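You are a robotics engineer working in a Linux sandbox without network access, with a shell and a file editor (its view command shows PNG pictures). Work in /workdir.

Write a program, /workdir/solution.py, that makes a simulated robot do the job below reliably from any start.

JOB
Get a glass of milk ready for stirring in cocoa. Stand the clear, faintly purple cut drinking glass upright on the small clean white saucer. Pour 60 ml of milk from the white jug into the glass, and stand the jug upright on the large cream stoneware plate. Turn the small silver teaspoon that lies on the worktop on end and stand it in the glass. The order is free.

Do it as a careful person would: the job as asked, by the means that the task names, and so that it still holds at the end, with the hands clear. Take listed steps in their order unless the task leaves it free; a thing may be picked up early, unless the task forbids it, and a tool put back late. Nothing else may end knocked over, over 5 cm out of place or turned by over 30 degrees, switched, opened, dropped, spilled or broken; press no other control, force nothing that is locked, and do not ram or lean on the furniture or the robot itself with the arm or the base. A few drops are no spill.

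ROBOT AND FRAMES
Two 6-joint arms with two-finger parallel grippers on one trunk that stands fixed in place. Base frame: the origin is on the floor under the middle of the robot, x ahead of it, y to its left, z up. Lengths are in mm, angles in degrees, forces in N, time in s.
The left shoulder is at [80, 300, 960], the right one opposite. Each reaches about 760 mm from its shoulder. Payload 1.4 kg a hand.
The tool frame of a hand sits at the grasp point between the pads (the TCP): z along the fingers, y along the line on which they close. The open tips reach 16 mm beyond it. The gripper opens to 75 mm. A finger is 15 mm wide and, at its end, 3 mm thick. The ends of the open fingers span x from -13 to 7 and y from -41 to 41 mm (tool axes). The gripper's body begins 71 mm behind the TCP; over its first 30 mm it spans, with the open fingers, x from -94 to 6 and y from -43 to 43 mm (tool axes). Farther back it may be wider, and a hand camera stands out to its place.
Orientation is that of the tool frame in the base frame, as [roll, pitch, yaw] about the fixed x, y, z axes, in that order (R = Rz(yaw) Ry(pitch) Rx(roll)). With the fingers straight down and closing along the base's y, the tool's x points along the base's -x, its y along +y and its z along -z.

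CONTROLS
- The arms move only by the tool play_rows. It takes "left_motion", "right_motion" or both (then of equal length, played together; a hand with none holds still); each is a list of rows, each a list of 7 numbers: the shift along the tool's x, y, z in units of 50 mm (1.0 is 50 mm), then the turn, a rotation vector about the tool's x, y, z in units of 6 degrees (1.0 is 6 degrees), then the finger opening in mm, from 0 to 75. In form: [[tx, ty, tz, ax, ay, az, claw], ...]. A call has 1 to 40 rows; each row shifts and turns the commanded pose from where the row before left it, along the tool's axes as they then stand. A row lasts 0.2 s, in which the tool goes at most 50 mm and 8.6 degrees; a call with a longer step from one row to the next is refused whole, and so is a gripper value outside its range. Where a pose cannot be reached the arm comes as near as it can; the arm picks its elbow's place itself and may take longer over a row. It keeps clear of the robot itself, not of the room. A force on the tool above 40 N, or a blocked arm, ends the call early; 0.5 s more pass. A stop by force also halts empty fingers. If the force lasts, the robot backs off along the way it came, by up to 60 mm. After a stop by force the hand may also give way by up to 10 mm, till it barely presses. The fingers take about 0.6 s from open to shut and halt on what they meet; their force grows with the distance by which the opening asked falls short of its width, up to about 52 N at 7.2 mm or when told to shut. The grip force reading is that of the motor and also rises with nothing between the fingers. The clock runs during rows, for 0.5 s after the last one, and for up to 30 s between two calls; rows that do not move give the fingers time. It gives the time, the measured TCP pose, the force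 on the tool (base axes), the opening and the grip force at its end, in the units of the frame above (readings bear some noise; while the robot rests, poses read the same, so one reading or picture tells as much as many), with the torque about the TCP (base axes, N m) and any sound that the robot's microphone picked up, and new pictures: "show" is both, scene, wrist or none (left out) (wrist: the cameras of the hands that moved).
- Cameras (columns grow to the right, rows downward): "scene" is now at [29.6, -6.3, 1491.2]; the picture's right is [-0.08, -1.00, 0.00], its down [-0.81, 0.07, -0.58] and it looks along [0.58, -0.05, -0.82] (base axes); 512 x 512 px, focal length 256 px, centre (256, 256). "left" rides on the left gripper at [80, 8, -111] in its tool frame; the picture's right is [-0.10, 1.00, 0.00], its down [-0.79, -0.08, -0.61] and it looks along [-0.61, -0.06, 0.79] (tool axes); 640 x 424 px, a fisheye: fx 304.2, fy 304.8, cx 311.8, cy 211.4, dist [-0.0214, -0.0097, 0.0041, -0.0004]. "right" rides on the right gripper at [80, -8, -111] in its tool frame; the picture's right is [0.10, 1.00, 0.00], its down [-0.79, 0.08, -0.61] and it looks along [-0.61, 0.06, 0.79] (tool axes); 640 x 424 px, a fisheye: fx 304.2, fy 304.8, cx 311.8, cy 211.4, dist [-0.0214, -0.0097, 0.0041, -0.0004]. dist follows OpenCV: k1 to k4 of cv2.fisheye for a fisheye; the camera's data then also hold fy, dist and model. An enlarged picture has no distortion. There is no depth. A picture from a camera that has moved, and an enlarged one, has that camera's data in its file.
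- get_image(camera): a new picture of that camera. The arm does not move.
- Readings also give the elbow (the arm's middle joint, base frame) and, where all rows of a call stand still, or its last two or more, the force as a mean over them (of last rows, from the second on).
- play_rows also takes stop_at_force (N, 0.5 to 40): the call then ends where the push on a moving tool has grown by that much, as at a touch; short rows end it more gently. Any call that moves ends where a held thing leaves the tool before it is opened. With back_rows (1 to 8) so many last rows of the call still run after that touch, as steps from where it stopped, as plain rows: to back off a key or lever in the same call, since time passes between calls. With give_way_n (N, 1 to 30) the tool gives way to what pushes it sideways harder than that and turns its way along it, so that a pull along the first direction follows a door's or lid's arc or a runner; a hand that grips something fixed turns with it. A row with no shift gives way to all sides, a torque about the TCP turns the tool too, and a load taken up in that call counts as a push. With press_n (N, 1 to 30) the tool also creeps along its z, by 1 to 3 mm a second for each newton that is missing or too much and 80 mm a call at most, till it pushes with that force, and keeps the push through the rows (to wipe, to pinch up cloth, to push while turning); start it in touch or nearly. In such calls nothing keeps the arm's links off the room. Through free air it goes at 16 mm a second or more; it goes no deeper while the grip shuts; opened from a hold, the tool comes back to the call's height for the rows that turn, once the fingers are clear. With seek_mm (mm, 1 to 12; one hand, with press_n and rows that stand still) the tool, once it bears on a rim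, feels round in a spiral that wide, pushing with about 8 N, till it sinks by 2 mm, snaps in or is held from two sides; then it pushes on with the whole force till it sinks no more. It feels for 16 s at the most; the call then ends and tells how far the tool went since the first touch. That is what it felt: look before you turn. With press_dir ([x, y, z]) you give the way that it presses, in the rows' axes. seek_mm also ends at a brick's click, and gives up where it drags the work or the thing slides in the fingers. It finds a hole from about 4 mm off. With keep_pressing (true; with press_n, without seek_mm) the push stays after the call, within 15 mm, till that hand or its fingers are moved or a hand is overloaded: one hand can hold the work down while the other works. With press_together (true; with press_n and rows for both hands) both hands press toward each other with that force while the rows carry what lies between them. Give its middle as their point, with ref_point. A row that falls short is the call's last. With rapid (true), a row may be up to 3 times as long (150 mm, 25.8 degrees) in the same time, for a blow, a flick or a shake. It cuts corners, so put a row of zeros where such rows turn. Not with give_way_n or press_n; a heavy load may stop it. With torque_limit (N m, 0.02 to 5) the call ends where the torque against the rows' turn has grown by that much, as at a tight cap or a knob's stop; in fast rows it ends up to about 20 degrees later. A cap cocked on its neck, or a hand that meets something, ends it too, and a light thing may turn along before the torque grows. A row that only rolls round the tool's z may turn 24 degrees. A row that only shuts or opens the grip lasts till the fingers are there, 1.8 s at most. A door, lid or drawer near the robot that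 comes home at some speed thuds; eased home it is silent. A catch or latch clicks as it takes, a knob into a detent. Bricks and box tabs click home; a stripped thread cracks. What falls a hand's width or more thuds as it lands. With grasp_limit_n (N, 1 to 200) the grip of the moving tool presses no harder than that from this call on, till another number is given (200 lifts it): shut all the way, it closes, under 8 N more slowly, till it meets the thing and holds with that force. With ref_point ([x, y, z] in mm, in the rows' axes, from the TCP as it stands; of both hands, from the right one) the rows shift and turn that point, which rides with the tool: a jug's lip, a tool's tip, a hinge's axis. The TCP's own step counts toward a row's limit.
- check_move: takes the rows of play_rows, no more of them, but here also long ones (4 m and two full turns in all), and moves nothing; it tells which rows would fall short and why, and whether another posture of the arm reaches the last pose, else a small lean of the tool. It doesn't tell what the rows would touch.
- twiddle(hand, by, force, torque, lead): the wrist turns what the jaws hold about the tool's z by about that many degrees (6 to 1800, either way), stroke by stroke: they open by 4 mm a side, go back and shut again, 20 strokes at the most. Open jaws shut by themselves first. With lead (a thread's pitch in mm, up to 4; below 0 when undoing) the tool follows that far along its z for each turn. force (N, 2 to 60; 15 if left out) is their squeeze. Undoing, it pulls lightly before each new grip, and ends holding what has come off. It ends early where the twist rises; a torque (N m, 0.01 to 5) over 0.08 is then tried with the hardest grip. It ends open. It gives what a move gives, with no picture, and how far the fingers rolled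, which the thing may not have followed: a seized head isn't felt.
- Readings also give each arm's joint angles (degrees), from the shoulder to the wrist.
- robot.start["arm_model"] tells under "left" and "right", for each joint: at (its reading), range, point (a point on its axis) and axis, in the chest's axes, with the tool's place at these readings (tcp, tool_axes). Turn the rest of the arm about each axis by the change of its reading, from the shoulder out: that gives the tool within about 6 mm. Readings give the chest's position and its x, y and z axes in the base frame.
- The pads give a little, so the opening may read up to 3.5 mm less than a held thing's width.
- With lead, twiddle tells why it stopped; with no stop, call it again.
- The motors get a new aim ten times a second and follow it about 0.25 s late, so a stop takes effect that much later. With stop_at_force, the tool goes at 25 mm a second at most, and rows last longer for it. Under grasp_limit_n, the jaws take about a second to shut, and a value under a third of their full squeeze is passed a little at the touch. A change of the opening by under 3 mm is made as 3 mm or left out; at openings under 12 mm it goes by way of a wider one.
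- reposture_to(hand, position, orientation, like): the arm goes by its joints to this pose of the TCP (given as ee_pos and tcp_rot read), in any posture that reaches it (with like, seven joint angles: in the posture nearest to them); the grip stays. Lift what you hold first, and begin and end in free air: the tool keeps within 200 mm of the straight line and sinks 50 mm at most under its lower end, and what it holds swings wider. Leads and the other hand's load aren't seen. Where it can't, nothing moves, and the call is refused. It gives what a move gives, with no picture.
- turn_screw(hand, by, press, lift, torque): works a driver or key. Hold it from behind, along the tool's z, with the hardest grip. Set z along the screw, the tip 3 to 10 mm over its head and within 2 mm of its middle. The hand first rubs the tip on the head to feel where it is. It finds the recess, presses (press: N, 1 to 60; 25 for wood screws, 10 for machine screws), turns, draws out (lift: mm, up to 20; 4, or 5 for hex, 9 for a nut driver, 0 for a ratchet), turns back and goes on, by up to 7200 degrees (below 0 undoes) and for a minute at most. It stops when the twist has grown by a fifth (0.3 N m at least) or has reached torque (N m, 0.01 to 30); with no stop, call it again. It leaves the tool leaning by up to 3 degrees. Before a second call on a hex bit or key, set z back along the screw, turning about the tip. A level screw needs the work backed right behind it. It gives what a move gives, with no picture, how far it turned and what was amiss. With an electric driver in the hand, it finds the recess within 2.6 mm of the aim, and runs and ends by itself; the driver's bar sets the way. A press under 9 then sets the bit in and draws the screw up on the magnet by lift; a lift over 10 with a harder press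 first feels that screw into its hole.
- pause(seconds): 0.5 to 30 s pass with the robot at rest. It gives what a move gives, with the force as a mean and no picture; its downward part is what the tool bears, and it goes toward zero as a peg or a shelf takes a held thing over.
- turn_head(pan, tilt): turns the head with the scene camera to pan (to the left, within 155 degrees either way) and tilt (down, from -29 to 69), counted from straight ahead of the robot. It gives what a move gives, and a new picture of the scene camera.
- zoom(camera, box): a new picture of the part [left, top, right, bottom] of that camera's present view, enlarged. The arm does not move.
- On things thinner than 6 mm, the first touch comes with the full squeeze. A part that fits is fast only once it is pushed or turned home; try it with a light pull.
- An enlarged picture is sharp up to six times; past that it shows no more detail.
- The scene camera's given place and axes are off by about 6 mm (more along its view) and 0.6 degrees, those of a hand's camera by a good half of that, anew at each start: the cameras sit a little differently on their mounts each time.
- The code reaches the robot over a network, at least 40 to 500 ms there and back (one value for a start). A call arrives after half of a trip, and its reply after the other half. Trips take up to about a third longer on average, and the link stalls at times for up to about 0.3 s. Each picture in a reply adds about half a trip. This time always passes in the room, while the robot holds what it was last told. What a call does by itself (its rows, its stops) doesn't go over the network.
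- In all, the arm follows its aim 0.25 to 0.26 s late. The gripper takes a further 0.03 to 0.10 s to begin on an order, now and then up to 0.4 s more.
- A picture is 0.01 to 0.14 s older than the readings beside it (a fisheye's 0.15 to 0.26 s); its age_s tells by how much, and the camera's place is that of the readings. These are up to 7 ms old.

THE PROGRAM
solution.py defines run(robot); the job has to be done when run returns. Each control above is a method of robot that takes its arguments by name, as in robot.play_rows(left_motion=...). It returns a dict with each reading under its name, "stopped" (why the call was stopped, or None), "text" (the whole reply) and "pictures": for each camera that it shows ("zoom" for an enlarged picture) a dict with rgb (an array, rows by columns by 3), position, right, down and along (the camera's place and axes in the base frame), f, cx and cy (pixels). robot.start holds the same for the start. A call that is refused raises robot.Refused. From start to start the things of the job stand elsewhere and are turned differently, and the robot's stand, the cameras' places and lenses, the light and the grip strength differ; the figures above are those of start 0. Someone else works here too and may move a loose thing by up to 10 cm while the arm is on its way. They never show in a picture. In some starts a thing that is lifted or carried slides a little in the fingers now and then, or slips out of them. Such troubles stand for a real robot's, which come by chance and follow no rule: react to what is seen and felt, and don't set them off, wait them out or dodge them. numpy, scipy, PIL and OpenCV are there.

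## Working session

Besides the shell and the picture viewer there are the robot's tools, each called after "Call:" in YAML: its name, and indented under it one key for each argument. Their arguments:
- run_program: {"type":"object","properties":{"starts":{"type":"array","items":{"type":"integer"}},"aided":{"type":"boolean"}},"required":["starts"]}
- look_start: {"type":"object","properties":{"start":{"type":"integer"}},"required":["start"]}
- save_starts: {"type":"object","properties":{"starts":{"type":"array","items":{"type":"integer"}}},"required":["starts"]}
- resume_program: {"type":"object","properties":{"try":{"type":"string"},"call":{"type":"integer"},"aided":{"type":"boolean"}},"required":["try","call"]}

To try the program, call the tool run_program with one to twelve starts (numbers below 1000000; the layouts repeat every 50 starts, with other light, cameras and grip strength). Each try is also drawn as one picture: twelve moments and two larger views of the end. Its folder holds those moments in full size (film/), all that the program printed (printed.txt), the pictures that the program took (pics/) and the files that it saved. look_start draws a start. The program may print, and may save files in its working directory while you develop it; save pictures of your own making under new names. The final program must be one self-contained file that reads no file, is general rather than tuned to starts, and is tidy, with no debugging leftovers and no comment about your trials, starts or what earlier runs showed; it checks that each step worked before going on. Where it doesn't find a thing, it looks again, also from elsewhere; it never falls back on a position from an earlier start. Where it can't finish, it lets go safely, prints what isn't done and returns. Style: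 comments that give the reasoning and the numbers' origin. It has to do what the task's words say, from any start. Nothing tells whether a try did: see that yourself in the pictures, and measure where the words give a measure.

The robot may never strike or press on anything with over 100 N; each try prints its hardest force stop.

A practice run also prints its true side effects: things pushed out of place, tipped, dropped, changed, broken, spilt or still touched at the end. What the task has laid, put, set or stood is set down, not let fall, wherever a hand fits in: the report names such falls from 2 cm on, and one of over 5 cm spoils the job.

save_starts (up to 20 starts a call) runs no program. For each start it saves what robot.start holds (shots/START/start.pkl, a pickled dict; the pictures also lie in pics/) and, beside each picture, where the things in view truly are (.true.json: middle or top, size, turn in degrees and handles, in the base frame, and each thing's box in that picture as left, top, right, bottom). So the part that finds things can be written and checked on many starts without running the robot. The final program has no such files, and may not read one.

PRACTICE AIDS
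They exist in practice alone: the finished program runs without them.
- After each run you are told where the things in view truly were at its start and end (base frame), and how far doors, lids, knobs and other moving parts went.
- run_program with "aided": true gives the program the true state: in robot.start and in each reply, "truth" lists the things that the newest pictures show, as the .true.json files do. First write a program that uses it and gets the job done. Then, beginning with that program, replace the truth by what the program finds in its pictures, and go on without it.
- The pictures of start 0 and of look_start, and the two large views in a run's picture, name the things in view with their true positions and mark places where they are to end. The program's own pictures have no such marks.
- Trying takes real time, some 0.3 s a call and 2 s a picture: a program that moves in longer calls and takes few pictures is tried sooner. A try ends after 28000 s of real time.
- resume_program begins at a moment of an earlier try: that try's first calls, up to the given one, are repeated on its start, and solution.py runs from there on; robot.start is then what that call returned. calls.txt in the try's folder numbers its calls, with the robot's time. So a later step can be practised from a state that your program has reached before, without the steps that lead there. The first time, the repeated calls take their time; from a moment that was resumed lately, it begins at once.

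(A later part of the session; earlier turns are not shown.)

```bash
cd /workdir; wc -l src/*.py; cat src/a_head.py src/b_robot.py
```

```text
  176 src/a_head.py
  252 src/b_robot.py
  159 src/c_calibrate.py
  228 src/d_things.py
  135 src/e_room.py
  324 src/f_plan.py
   34 src/g_milk.py
  475 src/h_job.py
 1783 total
"""Get a glass of milk ready for stirring in cocoa.

Lengths are in mm, angles in degrees, poses 4 x 4 matrices in the base frame.
"""
import collections
import itertools
import math

import cv2
import numpy as np
from scipy.spatial.distance import cdist
from scipy.spatial.transform import Rotation

TOP = 900.0                                 # height of the worktop
UP = np.array([0.0, 0.0, 1.0])
SIDE = {"left": 1.0, "right": -1.0}


class Trouble(Exception):
    """A step did not go as planned; the job looks again and starts that step anew."""


# ------------------------------------------------------------------------------------------------
# Geometry
# ------------------------------------------------------------------------------------------------

def cos_sin(angle):
    return math.cos(math.radians(angle)), math.sin(math.radians(angle))


def rx(angle):
    c, s = cos_sin(angle)
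    return np.array([[1, 0, 0], [0, c, -s], [0, s, c]])


def ry(angle):
    c, s = cos_sin(angle)
    return np.array([[c, 0, s], [0, 1, 0], [-s, 0, c]])


def rz(angle):
    c, s = cos_sin(angle)
    return np.array([[c, -s, 0], [s, c, 0], [0, 0, 1]])


def turn(vector):
    return Rotation.from_rotvec(vector, degrees=True).as_matrix()


def turn_vector(rotation):
    return Rotation.from_matrix(rotation).as_rotvec(degrees=True)


def pose(rotation, place):
    matrix = np.eye(4)
    matrix[:3, :3] = rotation
    matrix[:3, 3] = place
    return matrix


def inverse(matrix):
    return pose(matrix[:3, :3].T, -matrix[:3, :3].T @ matrix[:3, 3])


def moved(matrix, shift):
    return pose(matrix[:3, :3], matrix[:3, 3] + shift)


def apply(matrix, points):
    return np.asarray(points, float) @ matrix[:3, :3].T + matrix[:3, 3]


def level(azimuth):
    """The level unit vector at this azimuth."""
    return np.array([*cos_sin(azimuth), 0.0])


def azimuth_of(vector):
    return math.degrees(math.atan2(vector[1], vector[0]))


def wrap(angle):
    return (angle + 180) % 360 - 180


def unit(vectors):
    return vectors / np.maximum(np.linalg.norm(vectors, axis=-1, keepdims=True), 1e-9)


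def apart(a, b):
    """Distance between two places as seen from above."""
    return math.hypot(a[0] - b[0], a[1] - b[1])


def gap(a, b):
    """Shift and turn between two poses."""
    trace = np.sum(a[:3, :3] * b[:3, :3])
    return (np.linalg.norm(a[:3, 3] - b[:3, 3]),
            math.degrees(math.acos(min(1.0, max(-1.0, (trace - 1) / 2)))))


def straight(start, end, mm=20.0, degrees=5.0):
    """Poses on the straight way from start (left out) to end, at most so far apart."""
    shift, angle = gap(start, end)
    count = max(1, math.ceil(max(shift / mm, angle / degrees)))
    vector = turn_vector(start[:3, :3].T @ end[:3, :3])
    return [pose(start[:3, :3] @ turn(vector * s), start[:3, 3] + (end[:3, 3] - start[:3, 3]) * s)
            for s in np.arange(1, count + 1) / count]


# ------------------------------------------------------------------------------------------------
# The arm as a mechanism
# ------------------------------------------------------------------------------------------------
# Joints: base yaw, shoulder, elbow, wrist pitch, wrist yaw, roll. Lengths and ranges are those of
# robot.start["arm_model"]; the elbow's range stops short of the straight arm, at 14 degrees.

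UPPER_ARM, FOREARM, FOREARM_RISE, WRIST, HAND, HAND_DROP = 264.0, 245.0, 60.0, 74.0, 166.3, 44.0
LOWEST = np.array([-148.0, -88, 18, -88, -88, -118])
HIGHEST = np.array([148.0, 118, 175, 88, 88, 118])
FINGERS_AHEAD = np.array([[0.0, 0, 1], [0, 1, 0], [-1, 0, 0]])     # level, the camera below them
MASSES = np.array([1.2, 1.0, 0.45, 0.4, 0.55])                      # kg, links from the upper arm on


def aim(azimuth, pitch, roll=0.0):
    """Orientation of fingers that point toward azimuth, by pitch below the level."""
    return rz(azimuth) @ ry(pitch) @ rx(roll) @ FINGERS_AHEAD


def chain(base, q):
    """A point on each joint's axis, these axes, and the tool's pose."""
    yawed = rz(q[0])
    shoulder = base + 20 * yawed[:, 0]
    elbow = shoulder + yawed @ ry(q[1]) @ [0, 0, UPPER_ARM]
    wrist = elbow + yawed @ ry(q[1] + q[2] - 90) @ [FOREARM, 0, FOREARM_RISE]
    pitched = yawed @ ry(q[1] + q[2] + q[3] - 90)
    palm = wrist + WRIST * pitched[:, 0]
    rolled = pitched @ rz(q[4]) @ rx(q[5])
    return (np.array([base, shoulder, elbow, wrist, palm, palm]),
            np.array([UP, yawed[:, 1], yawed[:, 1], yawed[:, 1], pitched[:, 2], rolled[:, 0]]),
            pose(rolled @ FINGERS_AHEAD, palm + rolled @ [HAND, 0, -HAND_DROP]))


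def tool_at(base, q):
    return chain(base, q)[2]


def joints_for(base, tool):
    """The joint angles, elbow up, for a tool pose; beyond the arm's length, those of the straight arm."""
    palm = tool[:3, 3] - HAND * tool[:3, 2] - HAND_DROP * tool[:3, 0] - base
    yaw = azimuth_of(palm)
    fingers = rz(-yaw) @ tool[:3, 2]
    wrist_yaw = math.degrees(math.asin(max(-1.0, min(1.0, fingers[1]))))
    pitch = math.degrees(math.atan2(-fingers[2], fingers[0]))
    c, s = cos_sin(pitch)
    out, up = math.hypot(palm[0], palm[1]) - 20 - WRIST * c, palm[2] + WRIST * s
    lower = math.hypot(FOREARM, FOREARM_RISE)
    span = min(max(math.hypot(out, up), 50), UPPER_ARM + lower - 1e-3)
    bend = (UPPER_ARM ** 2 + lower ** 2 - span ** 2) / (2 * UPPER_ARM * lower)
    lean = (UPPER_ARM ** 2 + span ** 2 - lower ** 2) / (2 * UPPER_ARM * span)
    shoulder = math.degrees(math.atan2(out, up) - math.acos(lean))
    elbow = 180 - math.degrees(math.acos(bend) - math.atan2(FOREARM_RISE, FOREARM))
    rolled = (rz(yaw) @ ry(pitch) @ rz(wrist_yaw)).T @ tool[:3, 1]
    return np.array([yaw, shoulder, elbow, wrap(pitch - shoulder - elbow + 90), wrist_yaw,
                     math.degrees(math.atan2(rolled[2], rolled[1]))])


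def gravity_torques(q, load_at):
    """Joint torques (N m) from the arm's own weight, and from 1 N at load_at (tool frame)."""
    points, axes, tool = chain(np.zeros(3), q)
    middles = np.array([(points[1] + points[2]) / 2, (points[2] + points[3]) / 2, points[4],
                        points[4] + 40 * tool[:3, 2], points[4] + 80 * tool[:3, 2],
                        apply(tool, load_at)])
    levers = (middles[None] - points[:, None]) / 1000
    per_newton = levers[..., 0] * axes[:, None, 1] - levers[..., 1] * axes[:, None, 0]
    borne = np.arange(1, 6)[None] >= np.arange(6)[:, None]
    return (per_newton[:, :5] * borne) @ (9.81 * MASSES), per_newton[:, 5]


# ------------------------------------------------------------------------------------------------
# Cameras
# ------------------------------------------------------------------------------------------------

def camera_pose(picture):
    left, _, right = np.linalg.svd(np.array([picture[k] for k in ("right", "down", "along")]).T)
    return pose(left @ right, picture["position"])


def gripper_hulls(opening):
    """Corners (tool frame) of the gripper's body and fingers, a little oversize."""
    hulls = [np.array(list(itertools.product((-94, 7), (-46, 46), (-64, -108))), float)]
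    for side in (1, -1):
        corners = [(x, y, 19) for x in (-8, 6) for y in (-2, 5)]
        corners += [(x, y, z) for x in (-20, 7) for y, z in ((27, -40), (30, -66), (-10, -66))]
        hulls.append((np.array(corners) + [0, opening / 2, 0]) * [1, side, 1])
    return hulls


class View:
    """A picture, the true pose of its camera, and which of its pixels show the room."""

    def __init__(self, picture, camera):
        self.rgb = picture["rgb"]
        self.camera = camera
        self.eye = camera[:3, 3]
        self.focal = np.array([picture["f"], picture.get("fy", picture["f"])])
        self.centre = np.array([picture["cx"], picture["cy"]]) - 0.5    # pixel middles are whole
        self.fisheye = picture.get("dist") if picture.get("model") == "fisheye" else None
        self.size = np.array(self.rgb.shape[1::-1])
        self.clear = np.ones(self.rgb.shape[:2], np.uint8)
        if self.fisheye is not None:        # the lens's image circle ends 60 degrees off its axis
            rows, columns = np.indices(self.clear.shape)
            self.clear[np.hypot(columns - self.centre[0], rows - self.centre[1]) > self.focal[0]] = 0

    def pixels(self, points):
        """Where points of the room lie in the picture."""
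        local = (points - self.eye) @ self.camera[:3, :3]
        if self.fisheye is None:
            flat = local[..., :2] / np.maximum(local[..., 2:], 1e-3)
        else:
            radius = np.maximum(np.hypot(local[..., 0], local[..., 1]), 1e-9)
            angle = np.minimum(np.arctan2(radius, local[..., 2]), 1.5)
            bent = angle * np.polyval([*self.fisheye[::-1], 1.0], angle * angle)
            flat = local[..., :2] * (bent / radius)[..., None]
        return np.clip(flat * self.focal + self.centre, -9999, 9999)

    def hide(self, points):
        """Leave out what lies behind the convex hull of these points."""
        cv2.fillConvexPoly(self.clear, cv2.convexHull(np.round(self.pixels(points)).astype(np.int32)), 0)


def sample(image, pixels):
    """The image's values between pixels, for any array of pixel places; 0 outside it."""
    flat = pixels.reshape(-1, 2).astype(np.float32)
    padded = np.pad(flat, ((0, 1024 - len(flat) % 1024), (0, 0))).reshape(-1, 1024, 2)
    values = cv2.remap(image, padded, None, cv2.INTER_LINEAR)
    return values.reshape(-1, *image.shape[2:])[:len(flat)].reshape(pixels.shape[:-1] + image.shape[2:])


# ------------------------------------------------------------------------------------------------
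# Moving soft arms accurately
# ------------------------------------------------------------------------------------------------
# Measured on these arms: the motors yield by COMPLIANCE, stick within FRICTION of their aim, and the
# links beyond the encoders bend by about BEND. Commands lead the wanted pose by these amounts.

COMPLIANCE = np.degrees(1 / np.array([80.0, 80, 80, 10, 10, 10]))      # degrees per N m
FRICTION = np.array([0.2, 0.45, 0.5, 0.4, 0.35, 0.3])                   # degrees
BEND = np.array([0.0, 0.06, 0.06, 0.12, 0.87, 0.0])                     # degrees per N m
OPEN = 75.0


def read_pose(reply, hand):
    return pose(Rotation.from_euler("xyz", reply[hand + "_tcp_rot"], degrees=True).as_matrix(),
                reply[hand + "_ee_pos"])


class Arm:
    """What is known of one arm. All poses but 'command' are true ones, not the motors' readings."""

    def __init__(self, hand, reply):
        self.hand = hand
        self.read_base = np.array([60.0, 300.0 * SIDE[hand], 960.0])
        self.base = self.read_base          # the next four come from the calibration
        self.offset = np.zeros(6)           # true minus read joint angles
        self.bend = BEND
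        self.mount = np.eye(4)              # the hand camera's true pose in its given one
        self.load, self.load_at = 0.0, np.zeros(3)      # N, and where it hangs in the tool frame
        self.opening = OPEN
        self.restart(reply)

    def restart(self, reply):
        """Take the present pose as the commanded one, as it about is after a stop."""
        self.command = read_pose(reply, self.hand)
        self.goal = self.tool(reply)
        self.trim = np.zeros(6)             # what settling has added to the joints' commands
        self.heading = np.zeros(6)          # the way that each joint last turned, -1 to 1

    def misreading(self, q):
        """True minus read joint angles in this posture."""
        own, per_newton = gravity_torques(q, self.load_at)
        return self.offset + self.bend * (own + self.load * per_newton)

    def joints(self, reply):
        q = joints_for(self.read_base, read_pose(reply, self.hand))
        return q + self.misreading(q)

    def tool(self, reply):
        return tool_at(self.base, self.joints(reply))

    def camera(self, reply, picture):
        given = inverse(read_pose(reply, self.hand)) @ camera_pose(picture)
        return self.tool(reply) @ given @ self.mount

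    def leeway(self, tool):
        """Degrees that the tightest joint has left at this tool pose; negative out of reach."""
        q = joints_for(self.base, tool) - self.offset
        return float(np.minimum(q - LOWEST, HIGHEST - q).min())

    def by_joints(self, start, end, mm=35.0, degrees=7.0):
        """Poses on the way on which all joints turn evenly from start (left out) to end."""
        first, last = joints_for(self.base, start), joints_for(self.base, end)
        count = 4
        while True:
            way = [tool_at(self.base, first + (last - first) * k / count) for k in range(count + 1)]
            excess = (np.max([gap(a, b) for a, b in zip(way, way[1:])], axis=0) / [mm, degrees]).max()
            if excess <= 1:
                return way[1:]
            count = math.ceil(count * excess)

    def command_for(self, goal):
        """The pose to command so that the tool goes on from its last goal to this one."""
        q, last = joints_for(self.base, goal), joints_for(self.base, self.goal)
        self.goal = goal
        self.heading = np.clip(self.heading + (q - last) / 0.3, -1, 1)
        self.trim = self.trim * math.exp(-np.abs(q - last).max() / 25)      # it holds only nearby
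        sag = COMPLIANCE * self.load * gravity_torques(q, self.load_at)[1]
        return tool_at(self.read_base, q - self.misreading(q) - sag + FRICTION * self.heading + self.trim)

    def rows(self, way):
        """Rows for play_rows that lead the tool through these poses."""
        rows = []
        for goal in way:
            for step in straight(self.command, self.command_for(goal), 48, 8.4):    # a row's limits
                change = inverse(self.command) @ step
                rows.append([*(change[:3, 3] / 50), *(turn_vector(change[:3, :3]) / 6), self.opening])
                self.command = step
        return [[float(value) for value in row] for row in rows]


class Body:
    """The robot: moves in true poses, and pictures with true camera poses."""

    def __init__(self, robot):
        self.robot = robot
        self.reply = robot.start
        self.arms = {hand: Arm(hand, robot.start) for hand in SIDE}
        self.head_error = np.eye(4)         # the scene camera's true pose in its given one
        self.head_picture = robot.start["pictures"]["scene"]

    def tool(self, hand):
        return self.arms[hand].tool(self.reply)

    def width(self, hand):
        return self.reply[hand + "_grip_width"]

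    def play(self, ways, **options):
        """Lead one hand or both through their lists of poses."""
        rows = {hand: self.arms[hand].rows(way) for hand, way in ways.items()}
        length = max(map(len, rows.values()))
        for hand, own in rows.items():
            own += [[0.0] * 6 + [float(self.arms[hand].opening)]] * (length - len(own))
        for first in range(0, length, 40):
            self.reply = self.robot.play_rows(
                **{hand + "_motion": own[first:first + 40] for hand, own in rows.items()}, **options)
            if self.reply["stopped"]:
                for hand in ways:
                    self.arms[hand].restart(self.reply)
                raise Trouble("the move was stopped: " + self.reply["stopped"])

    def settle(self, hand, within=1.2, rounds=3):
        """Take out what friction and load leave between the tool and its goal."""
        arm = self.arms[hand]
        for _ in range(rounds):
            if gap(self.tool(hand), arm.goal)[0] < within:
                break
            arm.trim = arm.trim + 0.7 * (joints_for(arm.base, arm.goal) - arm.joints(self.reply))
            self.play({hand: [arm.goal]})

    def resync(self, hand):
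        """Rows are relative, so set the commanded pose outright. For a hand in free air."""
        arm = self.arms[hand]
        command = arm.command_for(arm.goal)
        angles = Rotation.from_matrix(command[:3, :3]).as_euler("xyz", degrees=True)
        try:
            self.reply = self.robot.reposture_to(hand=hand, position=command[:3, 3].tolist(),
                                                 orientation=angles.tolist(),
                                                 like=list(self.reply[hand + "_joint angles"]))
            arm.command = command
        except self.robot.Refused:          # nothing has moved; settling takes out what drift there is
            pass

    def hand_picture(self, hand):
        return self.robot.get_image(camera=hand)["pictures"][hand]

    def hand_view(self, hand, picture=None):
        picture = picture or self.hand_picture(hand)
        view = View(picture, self.arms[hand].camera(self.reply, picture))
        for hull in gripper_hulls(self.width(hand)):
            view.hide(apply(self.tool(hand), hull))
        return view

    def head_view(self, corners, focal):
        """The part of the scene camera's view that holds these points, joined from enlargements."""
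        whole = self.head_picture
        camera = camera_pose(whole) @ self.head_error
        pixels = View(whole, camera).pixels(np.asarray(corners, float))
        side = int(512 * whole["f"] / focal)
        low, high = np.clip(pixels.min(0), 0, 512).astype(int), np.clip(pixels.max(0), 0, 512).astype(int)
        extent = np.maximum(high - low, side)
        low = np.clip((low + high - extent) // 2, 0, 512 - extent)
        scale = 512 / side
        joined = {"f": whole["f"] * scale, "cx": (whole["cx"] - low[0]) * scale,
                  "cy": (whole["cy"] - low[1]) * scale,
                  "rgb": np.zeros((*(extent[::-1] * scale).astype(int), 3), np.uint8)}
        counts = np.ceil((extent - 2) / (side - 2)).astype(int)
        for left, top in itertools.product(*(np.linspace(low[k], low[k] + extent[k] - side, counts[k])
                                             .astype(int).tolist() for k in (0, 1))):
            part = self.robot.zoom(camera="scene", box=[left, top, left + side, top + side])
            part = part["pictures"]["zoom"]
            ratio = joined["f"] / part["f"]
            place = np.array([[ratio, 0, joined["cx"] - 0.5 - ratio * (part["cx"] - 0.5)],
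                              [0, ratio, joined["cy"] - 0.5 - ratio * (part["cy"] - 0.5)]])
            cv2.warpAffine(part["rgb"], place, joined["rgb"].shape[1::-1], joined["rgb"],
                           cv2.INTER_CUBIC, cv2.BORDER_TRANSPARENT)
        view = View(joined, camera)
        view.clear[~view.rgb.any(2)] = 0
        for hand in SIDE:
            self.hide_arm(view, hand)
        return view

    def hide_arm(self, view, hand):
        arm = self.arms[hand]
        joints, _, tool = chain(arm.base, arm.joints(self.reply))
        box = np.array(list(itertools.product((-1, 1), repeat=3)))
        for a, b in zip(joints[1:5], [*joints[2:5], apply(tool, [-44, 0, -120])]):
            view.hide(np.concatenate([a + 36 * box, b + 36 * box]))
        view.hide(apply(tool, np.concatenate([[80, 0, -111] + 20 * box, [0, 0, -135] + 12 * box])))
        for hull in gripper_hulls(self.width(hand)):
            view.hide(apply(tool, hull))
```

```bash
cd /workdir; cat src/f_plan.py src/e_room.py
```

```text
# ------------------------------------------------------------------------------------------------
# Planning
# ------------------------------------------------------------------------------------------------
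# A grip is the tool's pose in the thing's frame. Choices come as (cost, choice); a cost of 1 is
# about one mild drawback. The fingers slope down, so that the camera under them clears the worktop.

def backed(tool, distance):
    return moved(tool, -distance * tool[:3, 2])


def with_fingertips(grips):
    """The flat grips also 7 mm shorter, for what stands at the very end of the arm's reach."""
    return grips + [(cost + 2, backed(grip, 7)) for cost, grip in grips if grip[2, 2] > -0.4]


# The glass is taken 20 mm under its rim, where it is narrowest and hangs steady.
GLASS_GRIPS = with_fingertips([(abs(pitch - 35) / 12, pose(aim(azimuth, pitch), [0, 0, 90]))
                               for pitch in (35, 27, 43, 20, 50, 12) for azimuth in range(0, 360, 12)])


def jug_grip(azimuth, pitch):
    """The jug is taken by its neck: its thin handle would pivot between the fingers."""
    return pose(aim(azimuth, pitch), [0, 0, 87])


# From behind, the fingers pass over the handle or, the flatter they are, on both sides of it.
JUG_GRIPS = with_fingertips([(abs(pitch - 38) / 12 + (azimuth > 90) / 2, jug_grip(azimuth, pitch))
                             for pitch, spread in ((38, 44), (46, 44), (29, 33), (20, 22), (12, 22))
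                             for azimuth in (*range(-spread, spread + 1, 11), *range(128, 233, 13))])
# Held so, the jug tips by about the wrist's roll, and no finger is under the spout.
POURING_GRIP = jug_grip(-45, 38)


def spoon_grip(along, azimuth, tilt, lean):
    """A pinch from above whose fingertips, 16 mm beyond the TCP, just rest on the worktop."""
    rotation = rx(lean) @ aim(azimuth, 90 + tilt)
    return pose(rotation, [along, 0, 0] - (18 + 0.1 * abs(tilt)) * rotation[:, 2])


# Pinched 20 mm from its end, the spoon reaches the glass's floor with the fingers above the rim.
STANDING_GRIPS = [(abs(lean) / 8, spoon_grip(-98, 180, 0, lean)) for lean in (0, 10, -10)]
SHIFTING_GRIPS = [(abs(tilt) / 15 + abs(lean) / 10, spoon_grip(-50, azimuth, tilt, lean))
                  for azimuth in (0, 180) for tilt in (0, 15, -15, 30, -30, 42, -42)
                  for lean in (0, 12, -12, 24, -24)]

Handling = collections.namedtuple("Handling", "approach opening squeeze widths weight balance")
# The length of the straight approach, the opening for it, the grip's force, the widths that it may
# then read, the weight (N), and where that acts in the thing's frame.
HANDLING = {"glass": Handling(110, OPEN, 30, (62, 73), 2.5, (0, 0, 45)),
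            "jug": Handling(110, OPEN, 50, (53, 67), 2.5, (0, 0, 40)),
            "spoon": Handling(50, 32, 200, (2, 14), 0.2, (-35, 0, 7))}
SPOON_ABOVE = 122.0         # its tip then hangs 20 mm over the rim
MOST_TILT = 100.0           # the jug is then all but empty, and the hand comes down to the rim

Move = collections.namedtuple("Move", "cost hand name grip target")
Pouring = collections.namedtuple("Pouring", "cost azimuth watch")


def stops_before(name, grip):
    """Where the hand stops to look on its way to a grip. The spoon shows whole from over its middle."""
    stop = backed(grip, HANDLING[name].approach)
    if name == "spoon":
        return [moved(stop, [-50 - apply(grip, [0, 0, 18])[0], 0, 0])]
    return [stop, backed(grip, 65)]


def any_yaw(place, cost=0.0):
    return [(cost, pose(rz(yaw), place)) for yaw in range(0, 360, 12)]


def cheapest(choices):
    choices = [choice for choice in choices if choice and choice[0] < math.inf]
    return min(choices, key=lambda choice: choice[0], default=None)


def tipped_jug(glass, azimuth, tilt):
    """The jug's frame when it is tipped toward azimuth over the glass at this place.

    The lip comes to 10 mm before the glass's middle while the jug tips to 35 degrees, when even a
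    well filled one does not run yet. It is 15 mm over the rim, or as much more as keeps the belly
    12 mm off the rim.
    """
    back = np.interp(tilt, [0, 35], [66, 10])
    front = np.insert(JUG_WALL, 1, 0, axis=1)
    front[-1] = JUG_LIP
    outline = (along_curve(front, 100)[0] - JUG_LIP) @ ry(tilt).T
    beside = np.maximum(back - outline[:, 0] - 35, 0)
    height = np.where(beside < 12, np.sqrt(np.maximum(12 ** 2 - beside ** 2, 0)) - outline[:, 2], 0).max()
    lip = glass + UP * max(GLASS_HEIGHT + max(height, 15), np.interp(tilt, [0, 35], [138, 125]))
    rotation = rz(azimuth) @ ry(tilt)
    return pose(rotation, lip - back * level(azimuth) - rotation @ JUG_LIP)


class Planner:
    """Chooses hands, grips, places and ways. It moves nothing."""

    def __init__(self, arms, room):
        self.arms, self.room = arms, room

    def reach_cost(self, hand, poses):
        """Nothing while all joints stay 20 degrees inside their ranges; endless under 3."""
        least = 20.0
        for tool in poses:
            least = min(least, self.arms[hand].leeway(tool))
            if least < 3:
                return math.inf
        return 2 * ((20 - least) / 17) ** 2

    def stance_cost(self, hand, poses, opening, obstacles):
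        """The same, and dearer with anything within 25 mm of the hand; endless within 7."""
        cost = self.reach_cost(hand, poses)
        if cost == math.inf:
            return cost
        discs = discs_at(poses, hand_parts(opening))
        for margin, extra in ((25, 0), (15, 1), (7, 3)):
            if not needed_lift(discs, obstacles, margin).any():
                return cost + extra
        return math.inf

    def grip_cost(self, hand, name, frame, grip, obstacles):
        if self.arms[hand].leeway(frame @ grip) < 3:
            return math.inf
        poses = frame @ np.array([grip, backed(grip, HANDLING[name].approach), *stops_before(name, grip)[-1:]])
        return self.stance_cost(hand, poses, HANDLING[name].opening, obstacles)

    def picks(self, name, grips, hands):
        """The grips that can be taken now: cost, hand and grip, the best first."""
        obstacles = self.room.obstacles(name, "worktop")
        picks = [(cost + self.grip_cost(hand, name, self.room.things[name], grip, obstacles), hand, grip)
                 for hand in hands for cost, grip in grips]
        return sorted((pick for pick in picks if pick[0] < math.inf), key=lambda pick: pick[0])

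    def free_way(self, hand, end, held=None):
        """The way of an empty hand, or one with these held parts, and how deep it cuts into things.

        All joints turn evenly; where something is in between, the shoulder first swings the arm up.
        """
        arm = self.arms[hand]
        parts = hand_parts(arm.opening) if held is None else np.concatenate([hand_parts(arm.opening), held])
        obstacles = self.room.obstacles(*["spoon"] * (held is not None))
        ways = []
        for swings in ((0, 0), (0, 10), (10, 0), (12, 12), (0, 25), (25, 0), (25, 25), (45, 45)):
            stops = [tool_at(arm.base, joints_for(arm.base, tool) - [0, swing, 0, 0, 0, 0])
                     for tool, swing in zip((arm.goal, end), swings)]
            stops = [arm.goal, *(stop for stop, swing in zip(stops, swings) if swing), end]
            way = [tool for a, b in zip(stops, stops[1:]) for tool in arm.by_joints(a, b)]
            # The ends lie near things on purpose, so the margin grows from there on to 25 mm.
            places = np.array(way)[:, :3, 3]
            from_ends = cdist(places, [arm.goal[:3, 3], end[:3, 3]]).min(1)
            depth = needed_lift(discs_at(way, parts), obstacles, np.minimum(0.25 * from_ends, 25)).max()
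            ways.append((depth, way))
            if depth == 0:
                break
        return cheapest(ways)

    def carry_way(self, hand, name, grip, start, end):
        """Cost and tool poses for carrying a thing upright, from above start to above end.

        It passes 14 mm over whatever is beneath, so that little harm is done should it slip, and
        round high things rather than over them.
        """
        bulk = self.room.bulk(name)
        parts = np.column_stack([bulk[:, [0, 1, 2, 4]], np.full(len(bulk), 10.0 * (name == "spoon"))])
        fingers = hand_parts(HANDLING[name].widths[1])
        obstacles = self.room.obstacles(name)
        shift, angle = gap(start, end)
        ways = []
        for detour in (0, 50, -50, 100, -100, 160, -160):
            length = math.hypot(shift, 2.3 * detour)
            frames = np.array([start, *straight(start, end, 16 * max(shift, 1) / max(length, 1), 4)])
            bow = detour * np.sin(np.linspace(0, np.pi, len(frames)))
            frames[:, :3, 3] += bow[:, None] * np.cross(UP, level(azimuth_of(end[:3, 3] - start[:3, 3])))
            if frames[:, 0, 3].min() < min(start[0, 3], end[0, 3], self.room.edge + 50) - 1:
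                continue
            discs = np.concatenate([discs_at(frames, parts), discs_at(frames @ grip, fingers)], 1)
            lift = needed_lift(discs, obstacles, 14)
            lift = (lift - 12 * np.abs(np.subtract.outer(*[range(len(lift))] * 2))).max(1)      # ramps
            way = [moved(frame, UP * rise) @ grip for frame, rise in zip(frames, lift)]
            close_calls = np.maximum(needed_lift(discs, obstacles, 28) - lift, 0).mean()
            ways.append((self.reach_cost(hand, way) + length / 300 + angle / 180 + lift.mean() / 20
                         + lift.max() / 40 + close_calls / 30, way))
        return cheapest(ways)

    def move(self, name, grips, targets, hands=tuple(SIDE)):
        """The best way to take a thing by one of these grips to one of these frames, or None."""
        obstacles = self.room.obstacles(name, "worktop")
        moves = [Move(cost + extra + self.grip_cost(hand, name, target, grip, obstacles), hand, name, grip, target)
                 for cost, hand, grip in self.picks(name, grips, hands) for extra, target in targets]
        carried = []
        for move in sorted(moves, key=lambda move: move.cost)[:150]:
            if move.cost == math.inf or len(carried) == 10:
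                break
            way = self.carry_way(move.hand, name, move.grip, self.room.things[name], move.target)
            if way:
                carried.append(move._replace(cost=move.cost + way[0]))
        return cheapest(carried)

    def spot_cost(self, name, frame, roomy):
        """For setting a thing down on the worktop: endless within 20 mm of another, nothing if roomy."""
        bulk = self.room.bulk(name)
        places, others = apply(frame, bulk[:, :3]), self.room.obstacles(name, "worktop")
        space = (cdist(places[:, :2], others[:, :2]) - others[:, 3] - bulk[:, 4:]).min()
        if space < 20 or (places[:, 0] - bulk[:, 4]).min() < self.room.edge + 20:
            return math.inf
        return 2 * max(0.0, 1 - space / roomy) ** 2

    def saucer_places(self):
        return any_yaw(self.room.place("saucer") + UP * SAUCER_FLOOR)

    def plate_places(self):
        """The plate's middle, and places on its flat that lie nearer to the arm."""
        middle = self.room.place("plate") + UP * PLATE_FLOOR
        inward = level(azimuth_of(self.arms["right"].base - middle))
        return [target for off in (0, 25, 50) for target in any_yaw(middle + off * inward, off / 15)]

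    def turn_jug(self):
        """A move that leaves the jug out of the way, turned as well for the pouring grip as can be."""
        def misfit(frame):
            azimuth = azimuth_of((frame @ POURING_GRIP)[:3, 2])
            turned = abs(wrap(azimuth - azimuth_of(frame[:3, 3] - self.arms["right"].base) - 10))
            return turned / 20 + min(self.grip_cost("right", "jug", frame, POURING_GRIP, obstacles), 6)

        obstacles = self.room.obstacles("jug", "worktop")
        targets = [(cost / 3 + misfit(frame), frame) for cost, frame in self.plate_places()]
        return self.move("jug", JUG_GRIPS, targets, ["right"])

    def fetch_jug(self):
        """A move, by either hand, that leaves the jug on the worktop with its handle toward the right arm."""
        targets = []
        for place in lattice(self.room.edge + np.arange(90, 250, 30), range(-200, 121, 40), [TOP]).reshape(-1, 3):
            outward = place - self.arms["right"].base
            for off in range(-60, 61, 20):
                frame = pose(rz(azimuth_of(outward) + off), place)
                if gap(frame, self.room.things["jug"])[0] > 30:
                    targets.append((self.spot_cost("jug", frame, 60) + abs(off) / 30
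                                    + abs(np.linalg.norm(outward) - 520) / 50, frame))
        return self.move("jug", JUG_GRIPS, [target for target in targets if target[0] < math.inf])

    def pouring(self, glass):
        """How the right hand pours into a glass at this place while the left one watches, or None."""
        obstacles = self.room.obstacles("jug", "glass", "worktop")
        radial = azimuth_of(glass - self.arms["right"].base)
        tipping = cheapest(
            (self.stance_cost("right", [tipped_jug(glass, azimuth, tilt) @ POURING_GRIP
                                        for tilt in (MOST_TILT - 5, 0, 35, 65)], 60, obstacles), azimuth)
            for azimuth in radial + np.arange(60, 121, 10))
        watching = tipping and self.watch(glass)
        return watching and Pouring(tipping[0] + watching[0], tipping[1], watching[1])

    def watch(self, glass):
        """Cost and pose for the left camera to look at the milk's level, edge-on from its own height."""
        obstacles, low_ones = self.room.obstacles("glass"), self.room.obstacles("glass", "worktop")
        choices = []
        for azimuth, distance in itertools.product(range(-75, -14, 10), (235, 270, 210, 305)):
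            eye = glass + UP * 21 - distance * level(azimuth)
            sight = np.array([[(*(glass - run * level(azimuth))[:2], glass[2] + 3, 30)
                               for run in range(40, distance, 25)]])
            if not needed_lift(sight, low_ones, 0).any():
                tool = pose(aim(azimuth, 22), eye - aim(azimuth, 22) @ [80, 8, -111])
                choices.append((self.stance_cost("left", [tool], OPEN, obstacles) + abs(distance - 235) / 70
                                + abs(azimuth + 45) / 60, tool))
        return cheapest(choices)

    def pour(self):
        """The pouring, and the move that brings the jug to its beginning; or None."""
        pouring = self.pouring(self.room.place("glass"))
        move = pouring and self.move("jug", [(0, POURING_GRIP)],
                                     [(0, tipped_jug(self.room.place("glass"), pouring.azimuth, 0))], ["right"])
        return move and (pouring, move)

    def glass_for_pouring(self):
        """A move of the glass to a free spot near the front where it can be poured into, or None."""
        spots = []
        for place in lattice(self.room.edge + np.arange(62, 230, 22), range(-220, 200, 22), [TOP]).reshape(-1, 3):
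            cost = self.spot_cost("glass", pose(np.eye(3), place), 90)
            pouring = cost < math.inf and self.pouring(place)
            if pouring:
                spots.append((cost + pouring.cost + place[0] / -400, place))
        stands = self.room.things["glass"]
        for _, place in sorted(spots, key=lambda spot: spot[0])[:12]:
            self.room.things["glass"] = pose(np.eye(3), place)
            works = self.pour()
            self.room.things["glass"] = stands
            move = works and self.move("glass", GLASS_GRIPS, any_yaw(place))
            if move:
                return move
        return None

    def spoon_parts(self, grip):
        """Balls around the held spoon, in the tool frame."""
        bulk = self.room.bulk("spoon")
        return np.column_stack([apply(inverse(grip), bulk[:, :3] + 7 * UP), bulk[:, 4], bulk[:, 4]])

    def spoon_to_glass(self, picks):
        """A move that hangs the spoon in the glass, with its tip 3 mm over the floor, or None."""
        obstacles = self.room.obstacles("spoon", "glass")
        origin = self.room.place("glass") + UP * (GLASS_FLOOR + 3 + SPOON_EDGE[-1, 0])
        moves = []
        for (cost, hand, grip), yaw in itertools.product(picks, range(0, 360, 10)):
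            rotation = rz(yaw) @ ry(90)
            target = pose(rotation, origin - 7 * rotation[:, 2])
            tool = target @ grip
            poses = [moved(tool, UP * SPOON_ABOVE), tool, moved(backed(tool, 75), UP * 20)]
            aside = abs(wrap(azimuth_of(tool[:3, 2]) - azimuth_of(origin - self.arms[hand].base)))
            moves.append(Move(cost + self.stance_cost(hand, poses, 32, obstacles) + aside / 60,
                              hand, "spoon", grip, target))
        return cheapest(moves)

    def shift_spoon(self):
        """A move that lays the spoon in front of the left arm, turned so that its end can be pinched."""
        obstacles = self.room.obstacles("spoon", "worktop")
        targets = []
        for middle in lattice(self.room.edge + np.arange(45, 170, 30), range(150, 451, 50), [TOP]).reshape(-1, 3):
            for yaw in range(0, 360, 20):
                frame = pose(rz(yaw), middle + 49 * level(yaw))
                cost = self.spot_cost("spoon", frame, 100)
                if cost < math.inf and gap(frame, self.room.things["spoon"])[0] > 20:
                    pinch = min(extra + self.grip_cost("left", "spoon", frame, grip, obstacles)
                                for extra, grip in STANDING_GRIPS)
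                    targets.append((cost + min(pinch, 8 + abs(wrap(yaw - 180)) / 30)
                                    + apart(middle, self.room.place("spoon")) / 300, frame))
        return self.move("spoon", SHIFTING_GRIPS, sorted(targets, key=lambda target: target[0])[:200])


# ------------------------------------------------------------------------------------------------
# The room: what stands where, and what is in the way
# ------------------------------------------------------------------------------------------------
# Everything is enclosed in upright discs. For a thing, in its own frame: x, y, bottom, top, radius.

BULK = {"glass": [(0, 0, 0, GLASS_HEIGHT, 38)],
        "jug": [(0, 0, 0, 101, 38), (-50, 0, 25, 95, 13), (-67, 0, 38, 90, 11)],
        "spoon": [(0, 0, 0, 13, 21)] + [(x, 0, 0, 15, 11) for x in (-30, -50, -70, -90, -110)],
        "saucer": [(0, 0, 0, SAUCER_RIM, SAUCER_RADIUS)],
        "plate": [(0, 0, 0, PLATE_RIM, PLATE_RADIUS)]}
SPOON_IN_GLASS = (0, 0, 100, 145, 48)       # its handle may lean over the rim at any side
DISHES = {"saucer": (SAUCER_RADIUS, SAUCER_FLOOR), "plate": (PLATE_RADIUS, PLATE_FLOOR)}
NEAR, FAR = np.array([250.0, -620.0]), np.array([830.0, 620.0])     # corners of the arms' range


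def lattice(xs, ys, zs):
    return np.stack(np.meshgrid(xs, ys, zs, indexing="ij"), 3).astype(float)


def front_edge(view, behind):
    """The x of the worktop's front edge, which lies before the given x.

    It is the first line across the whole worktop, coming from the back: the sheen on the edge's
    rounding, some 12 mm in. The median across leaves the things out.
    """
    xs = np.arange(behind, NEAR[0], -1.0)
    pixels = view.pixels(lattice(xs, np.arange(-400, 500, 4), [TOP])[:, :, 0])
    grey = sample(np.log(view.rgb.astype(np.float32).mean(2) + 10), pixels)
    lines = np.nonzero(np.abs(np.median(grey[3:] - grey[:-3], axis=1)) > 0.045)[0]
    return (xs[lines[0]] if len(lines) else behind) - 12


def find_clutter(view, edge):
    """Discs (x, y, top, radius) around all that the view's clear part shows on the worktop.

    Bare worktop is of one hue, without sharp edges, and in one piece with its front strip. On any
    other spot something may stand, as high as the line of sight stays off bare worktop.
    """
    points = lattice(np.arange(edge + 30, FAR[0], 12), np.arange(-756, 757, 12), TOP + np.arange(0, 140, 5))
    pixels = view.pixels(points)
    strip = pixels[:6, 35:-20, 0]
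    colours = relative_colours(view)
    colours -= np.median(sample(colours, strip), axis=(0, 1))
    alike = (tint(colours) < 0.16) & (colours.mean(2) > -0.7)
    smooth = edge_field(view.rgb, 1.5)[..., 2] < 0.6
    pieces = cv2.connectedComponents(view.clear * (alike & smooth), connectivity=4)[1]
    votes = np.bincount(sample(pieces.astype(np.float32), np.round(strip)).astype(int).ravel())
    covered = view.clear * ~np.isin(pieces, np.nonzero(votes[1:] > 15)[0] + 1)
    covered = cv2.morphologyEx(covered, cv2.MORPH_OPEN, np.ones((7, 7), np.uint8))      # specks
    heights = 5.0 * np.cumprod(sample(covered, pixels), axis=2).sum(2)
    return np.insert(points[:, :, 0] + UP * heights[..., None], 3, 8, axis=2)[heights > 0]


def mouth_changed(before, after, glass):
    """Whether two views from one place differ over the glass. A spoon changes 150 square mm and more."""
    pixels = after.pixels(glass + lattice(range(-60, 51), range(-50, 51), [GLASS_HEIGHT + 10]))
    change = sample(relative_colours(after) - relative_colours(before), pixels).mean(3)
    return int(np.sum(np.abs(change - np.median(change)) > 0.1)) > 40


class Room:
    def __init__(self):
        self.things = {}                    # name: frame; the spoon only while it lies about
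        self.spoon_in_glass = False
        self.edge = NEAR[0]
        self.clutter = np.zeros((0, 4))

    def place(self, name):
        return self.things[name][:3, 3]

    def support(self, place):
        """The height at which a glass, jug or spoon stands at this place."""
        for dish, (radius, floor) in DISHES.items():
            if dish in self.things and apart(place, self.place(dish)) < radius - 15:
                return TOP + floor
        return TOP

    def bulk(self, name):
        return np.array(BULK[name] + [SPOON_IN_GLASS] * (name == "glass" and self.spoon_in_glass), float)

    def hide(self, view, name):
        """Leave a thing out of a view."""
        for x, y, bottom, top, radius in self.bulk(name):
            rings = np.concatenate([ring(radius + 6, height, 16) for height in (bottom - 3, top + 3)])
            view.hide(apply(self.things[name], rings + [x, y, 0]))

    def obstacles(self, *without):
        """Discs (x, y, top, radius) around everything; the worktop is one with a huge radius."""
        discs = [self.clutter] * ("clutter" not in without)
        discs += [[(self.edge + 1e6, 0, TOP, 1e6)]] * ("worktop" not in without)
        for name, frame in self.things.items():
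            if name not in without:
                bulk = self.bulk(name)
                discs.append(np.column_stack([apply(frame, bulk[:, [0, 1, 3]]), bulk[:, 4]]))
        return np.concatenate(discs)

    def set_clutter(self, discs):
        """Its heights are upper bounds, which are plainly too high right beside a known thing."""
        known = self.obstacles("clutter", "worktop")
        self.clutter = discs[(cdist(discs[:, :2], known[:, :2]) - known[:, 3]).min(1) > 24]


def needed_lift(discs, obstacles, margin):
    """How far moving discs (pose, disc; x, y, bottom, radius) have to rise to clear the obstacles.

    The margin, one number or one for each pose, is kept both beside and above them.
    """
    margin = np.broadcast_to(np.reshape(margin, (-1, 1)), discs.shape[:2]).ravel()
    flat = discs.reshape(-1, 4)
    reach = obstacles[:, 3:] + flat[:, 3].max() + margin.max()
    near = obstacles[((obstacles[:, :2] + reach > flat[:, :2].min(0))
                      & (obstacles[:, :2] - reach < flat[:, :2].max(0))).all(1)
                     & (obstacles[:, 2] + margin.max() > flat[:, 2].min())]
    beside = cdist(flat[:, :2], near[:, :2]) - near[:, 3] < (flat[:, 3] + margin)[:, None]
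    tops = np.where(beside, near[:, 2], -np.inf).max(1, initial=-np.inf)
    return np.maximum(tops + margin - flat[:, 2], 0).reshape(discs.shape[:2]).max(1)


def discs_at(frames, parts):
    """The discs of parts (x, y, z, radius, depth of its bottom below z) that ride in these frames."""
    frames = np.asarray(frames)
    places = parts[:, :3] @ frames[:, :3, :3].transpose(0, 2, 1) + frames[:, None, :3, 3]
    return np.concatenate([places - UP * parts[:, 4:], np.broadcast_to(parts[:, 3:4], (*places.shape[:2], 1))], 2)


def hand_parts(opening):
    """Balls that enclose the fingers, the gripper's body, its camera and the wrist (tool frame)."""
    balls = [(80, 0, -111, 24), (40, 0, -120, 22), (-44, 0, -135, 42), (-44, 0, -190, 40)]
    for side in (1, -1):
        balls += [(x, side * (opening / 2 + out), z, radius) for x, out, z, radius
                  in ((-2, 2, 10, 7), (-3, 5, -9, 10), (-5, 10, -31, 15), (-6, 12, -55, 18))]
        balls += [(x, side * 22, -93, 27) for x in (-18, -70)]
    return np.array([(*ball, ball[3]) for ball in balls], float)
```

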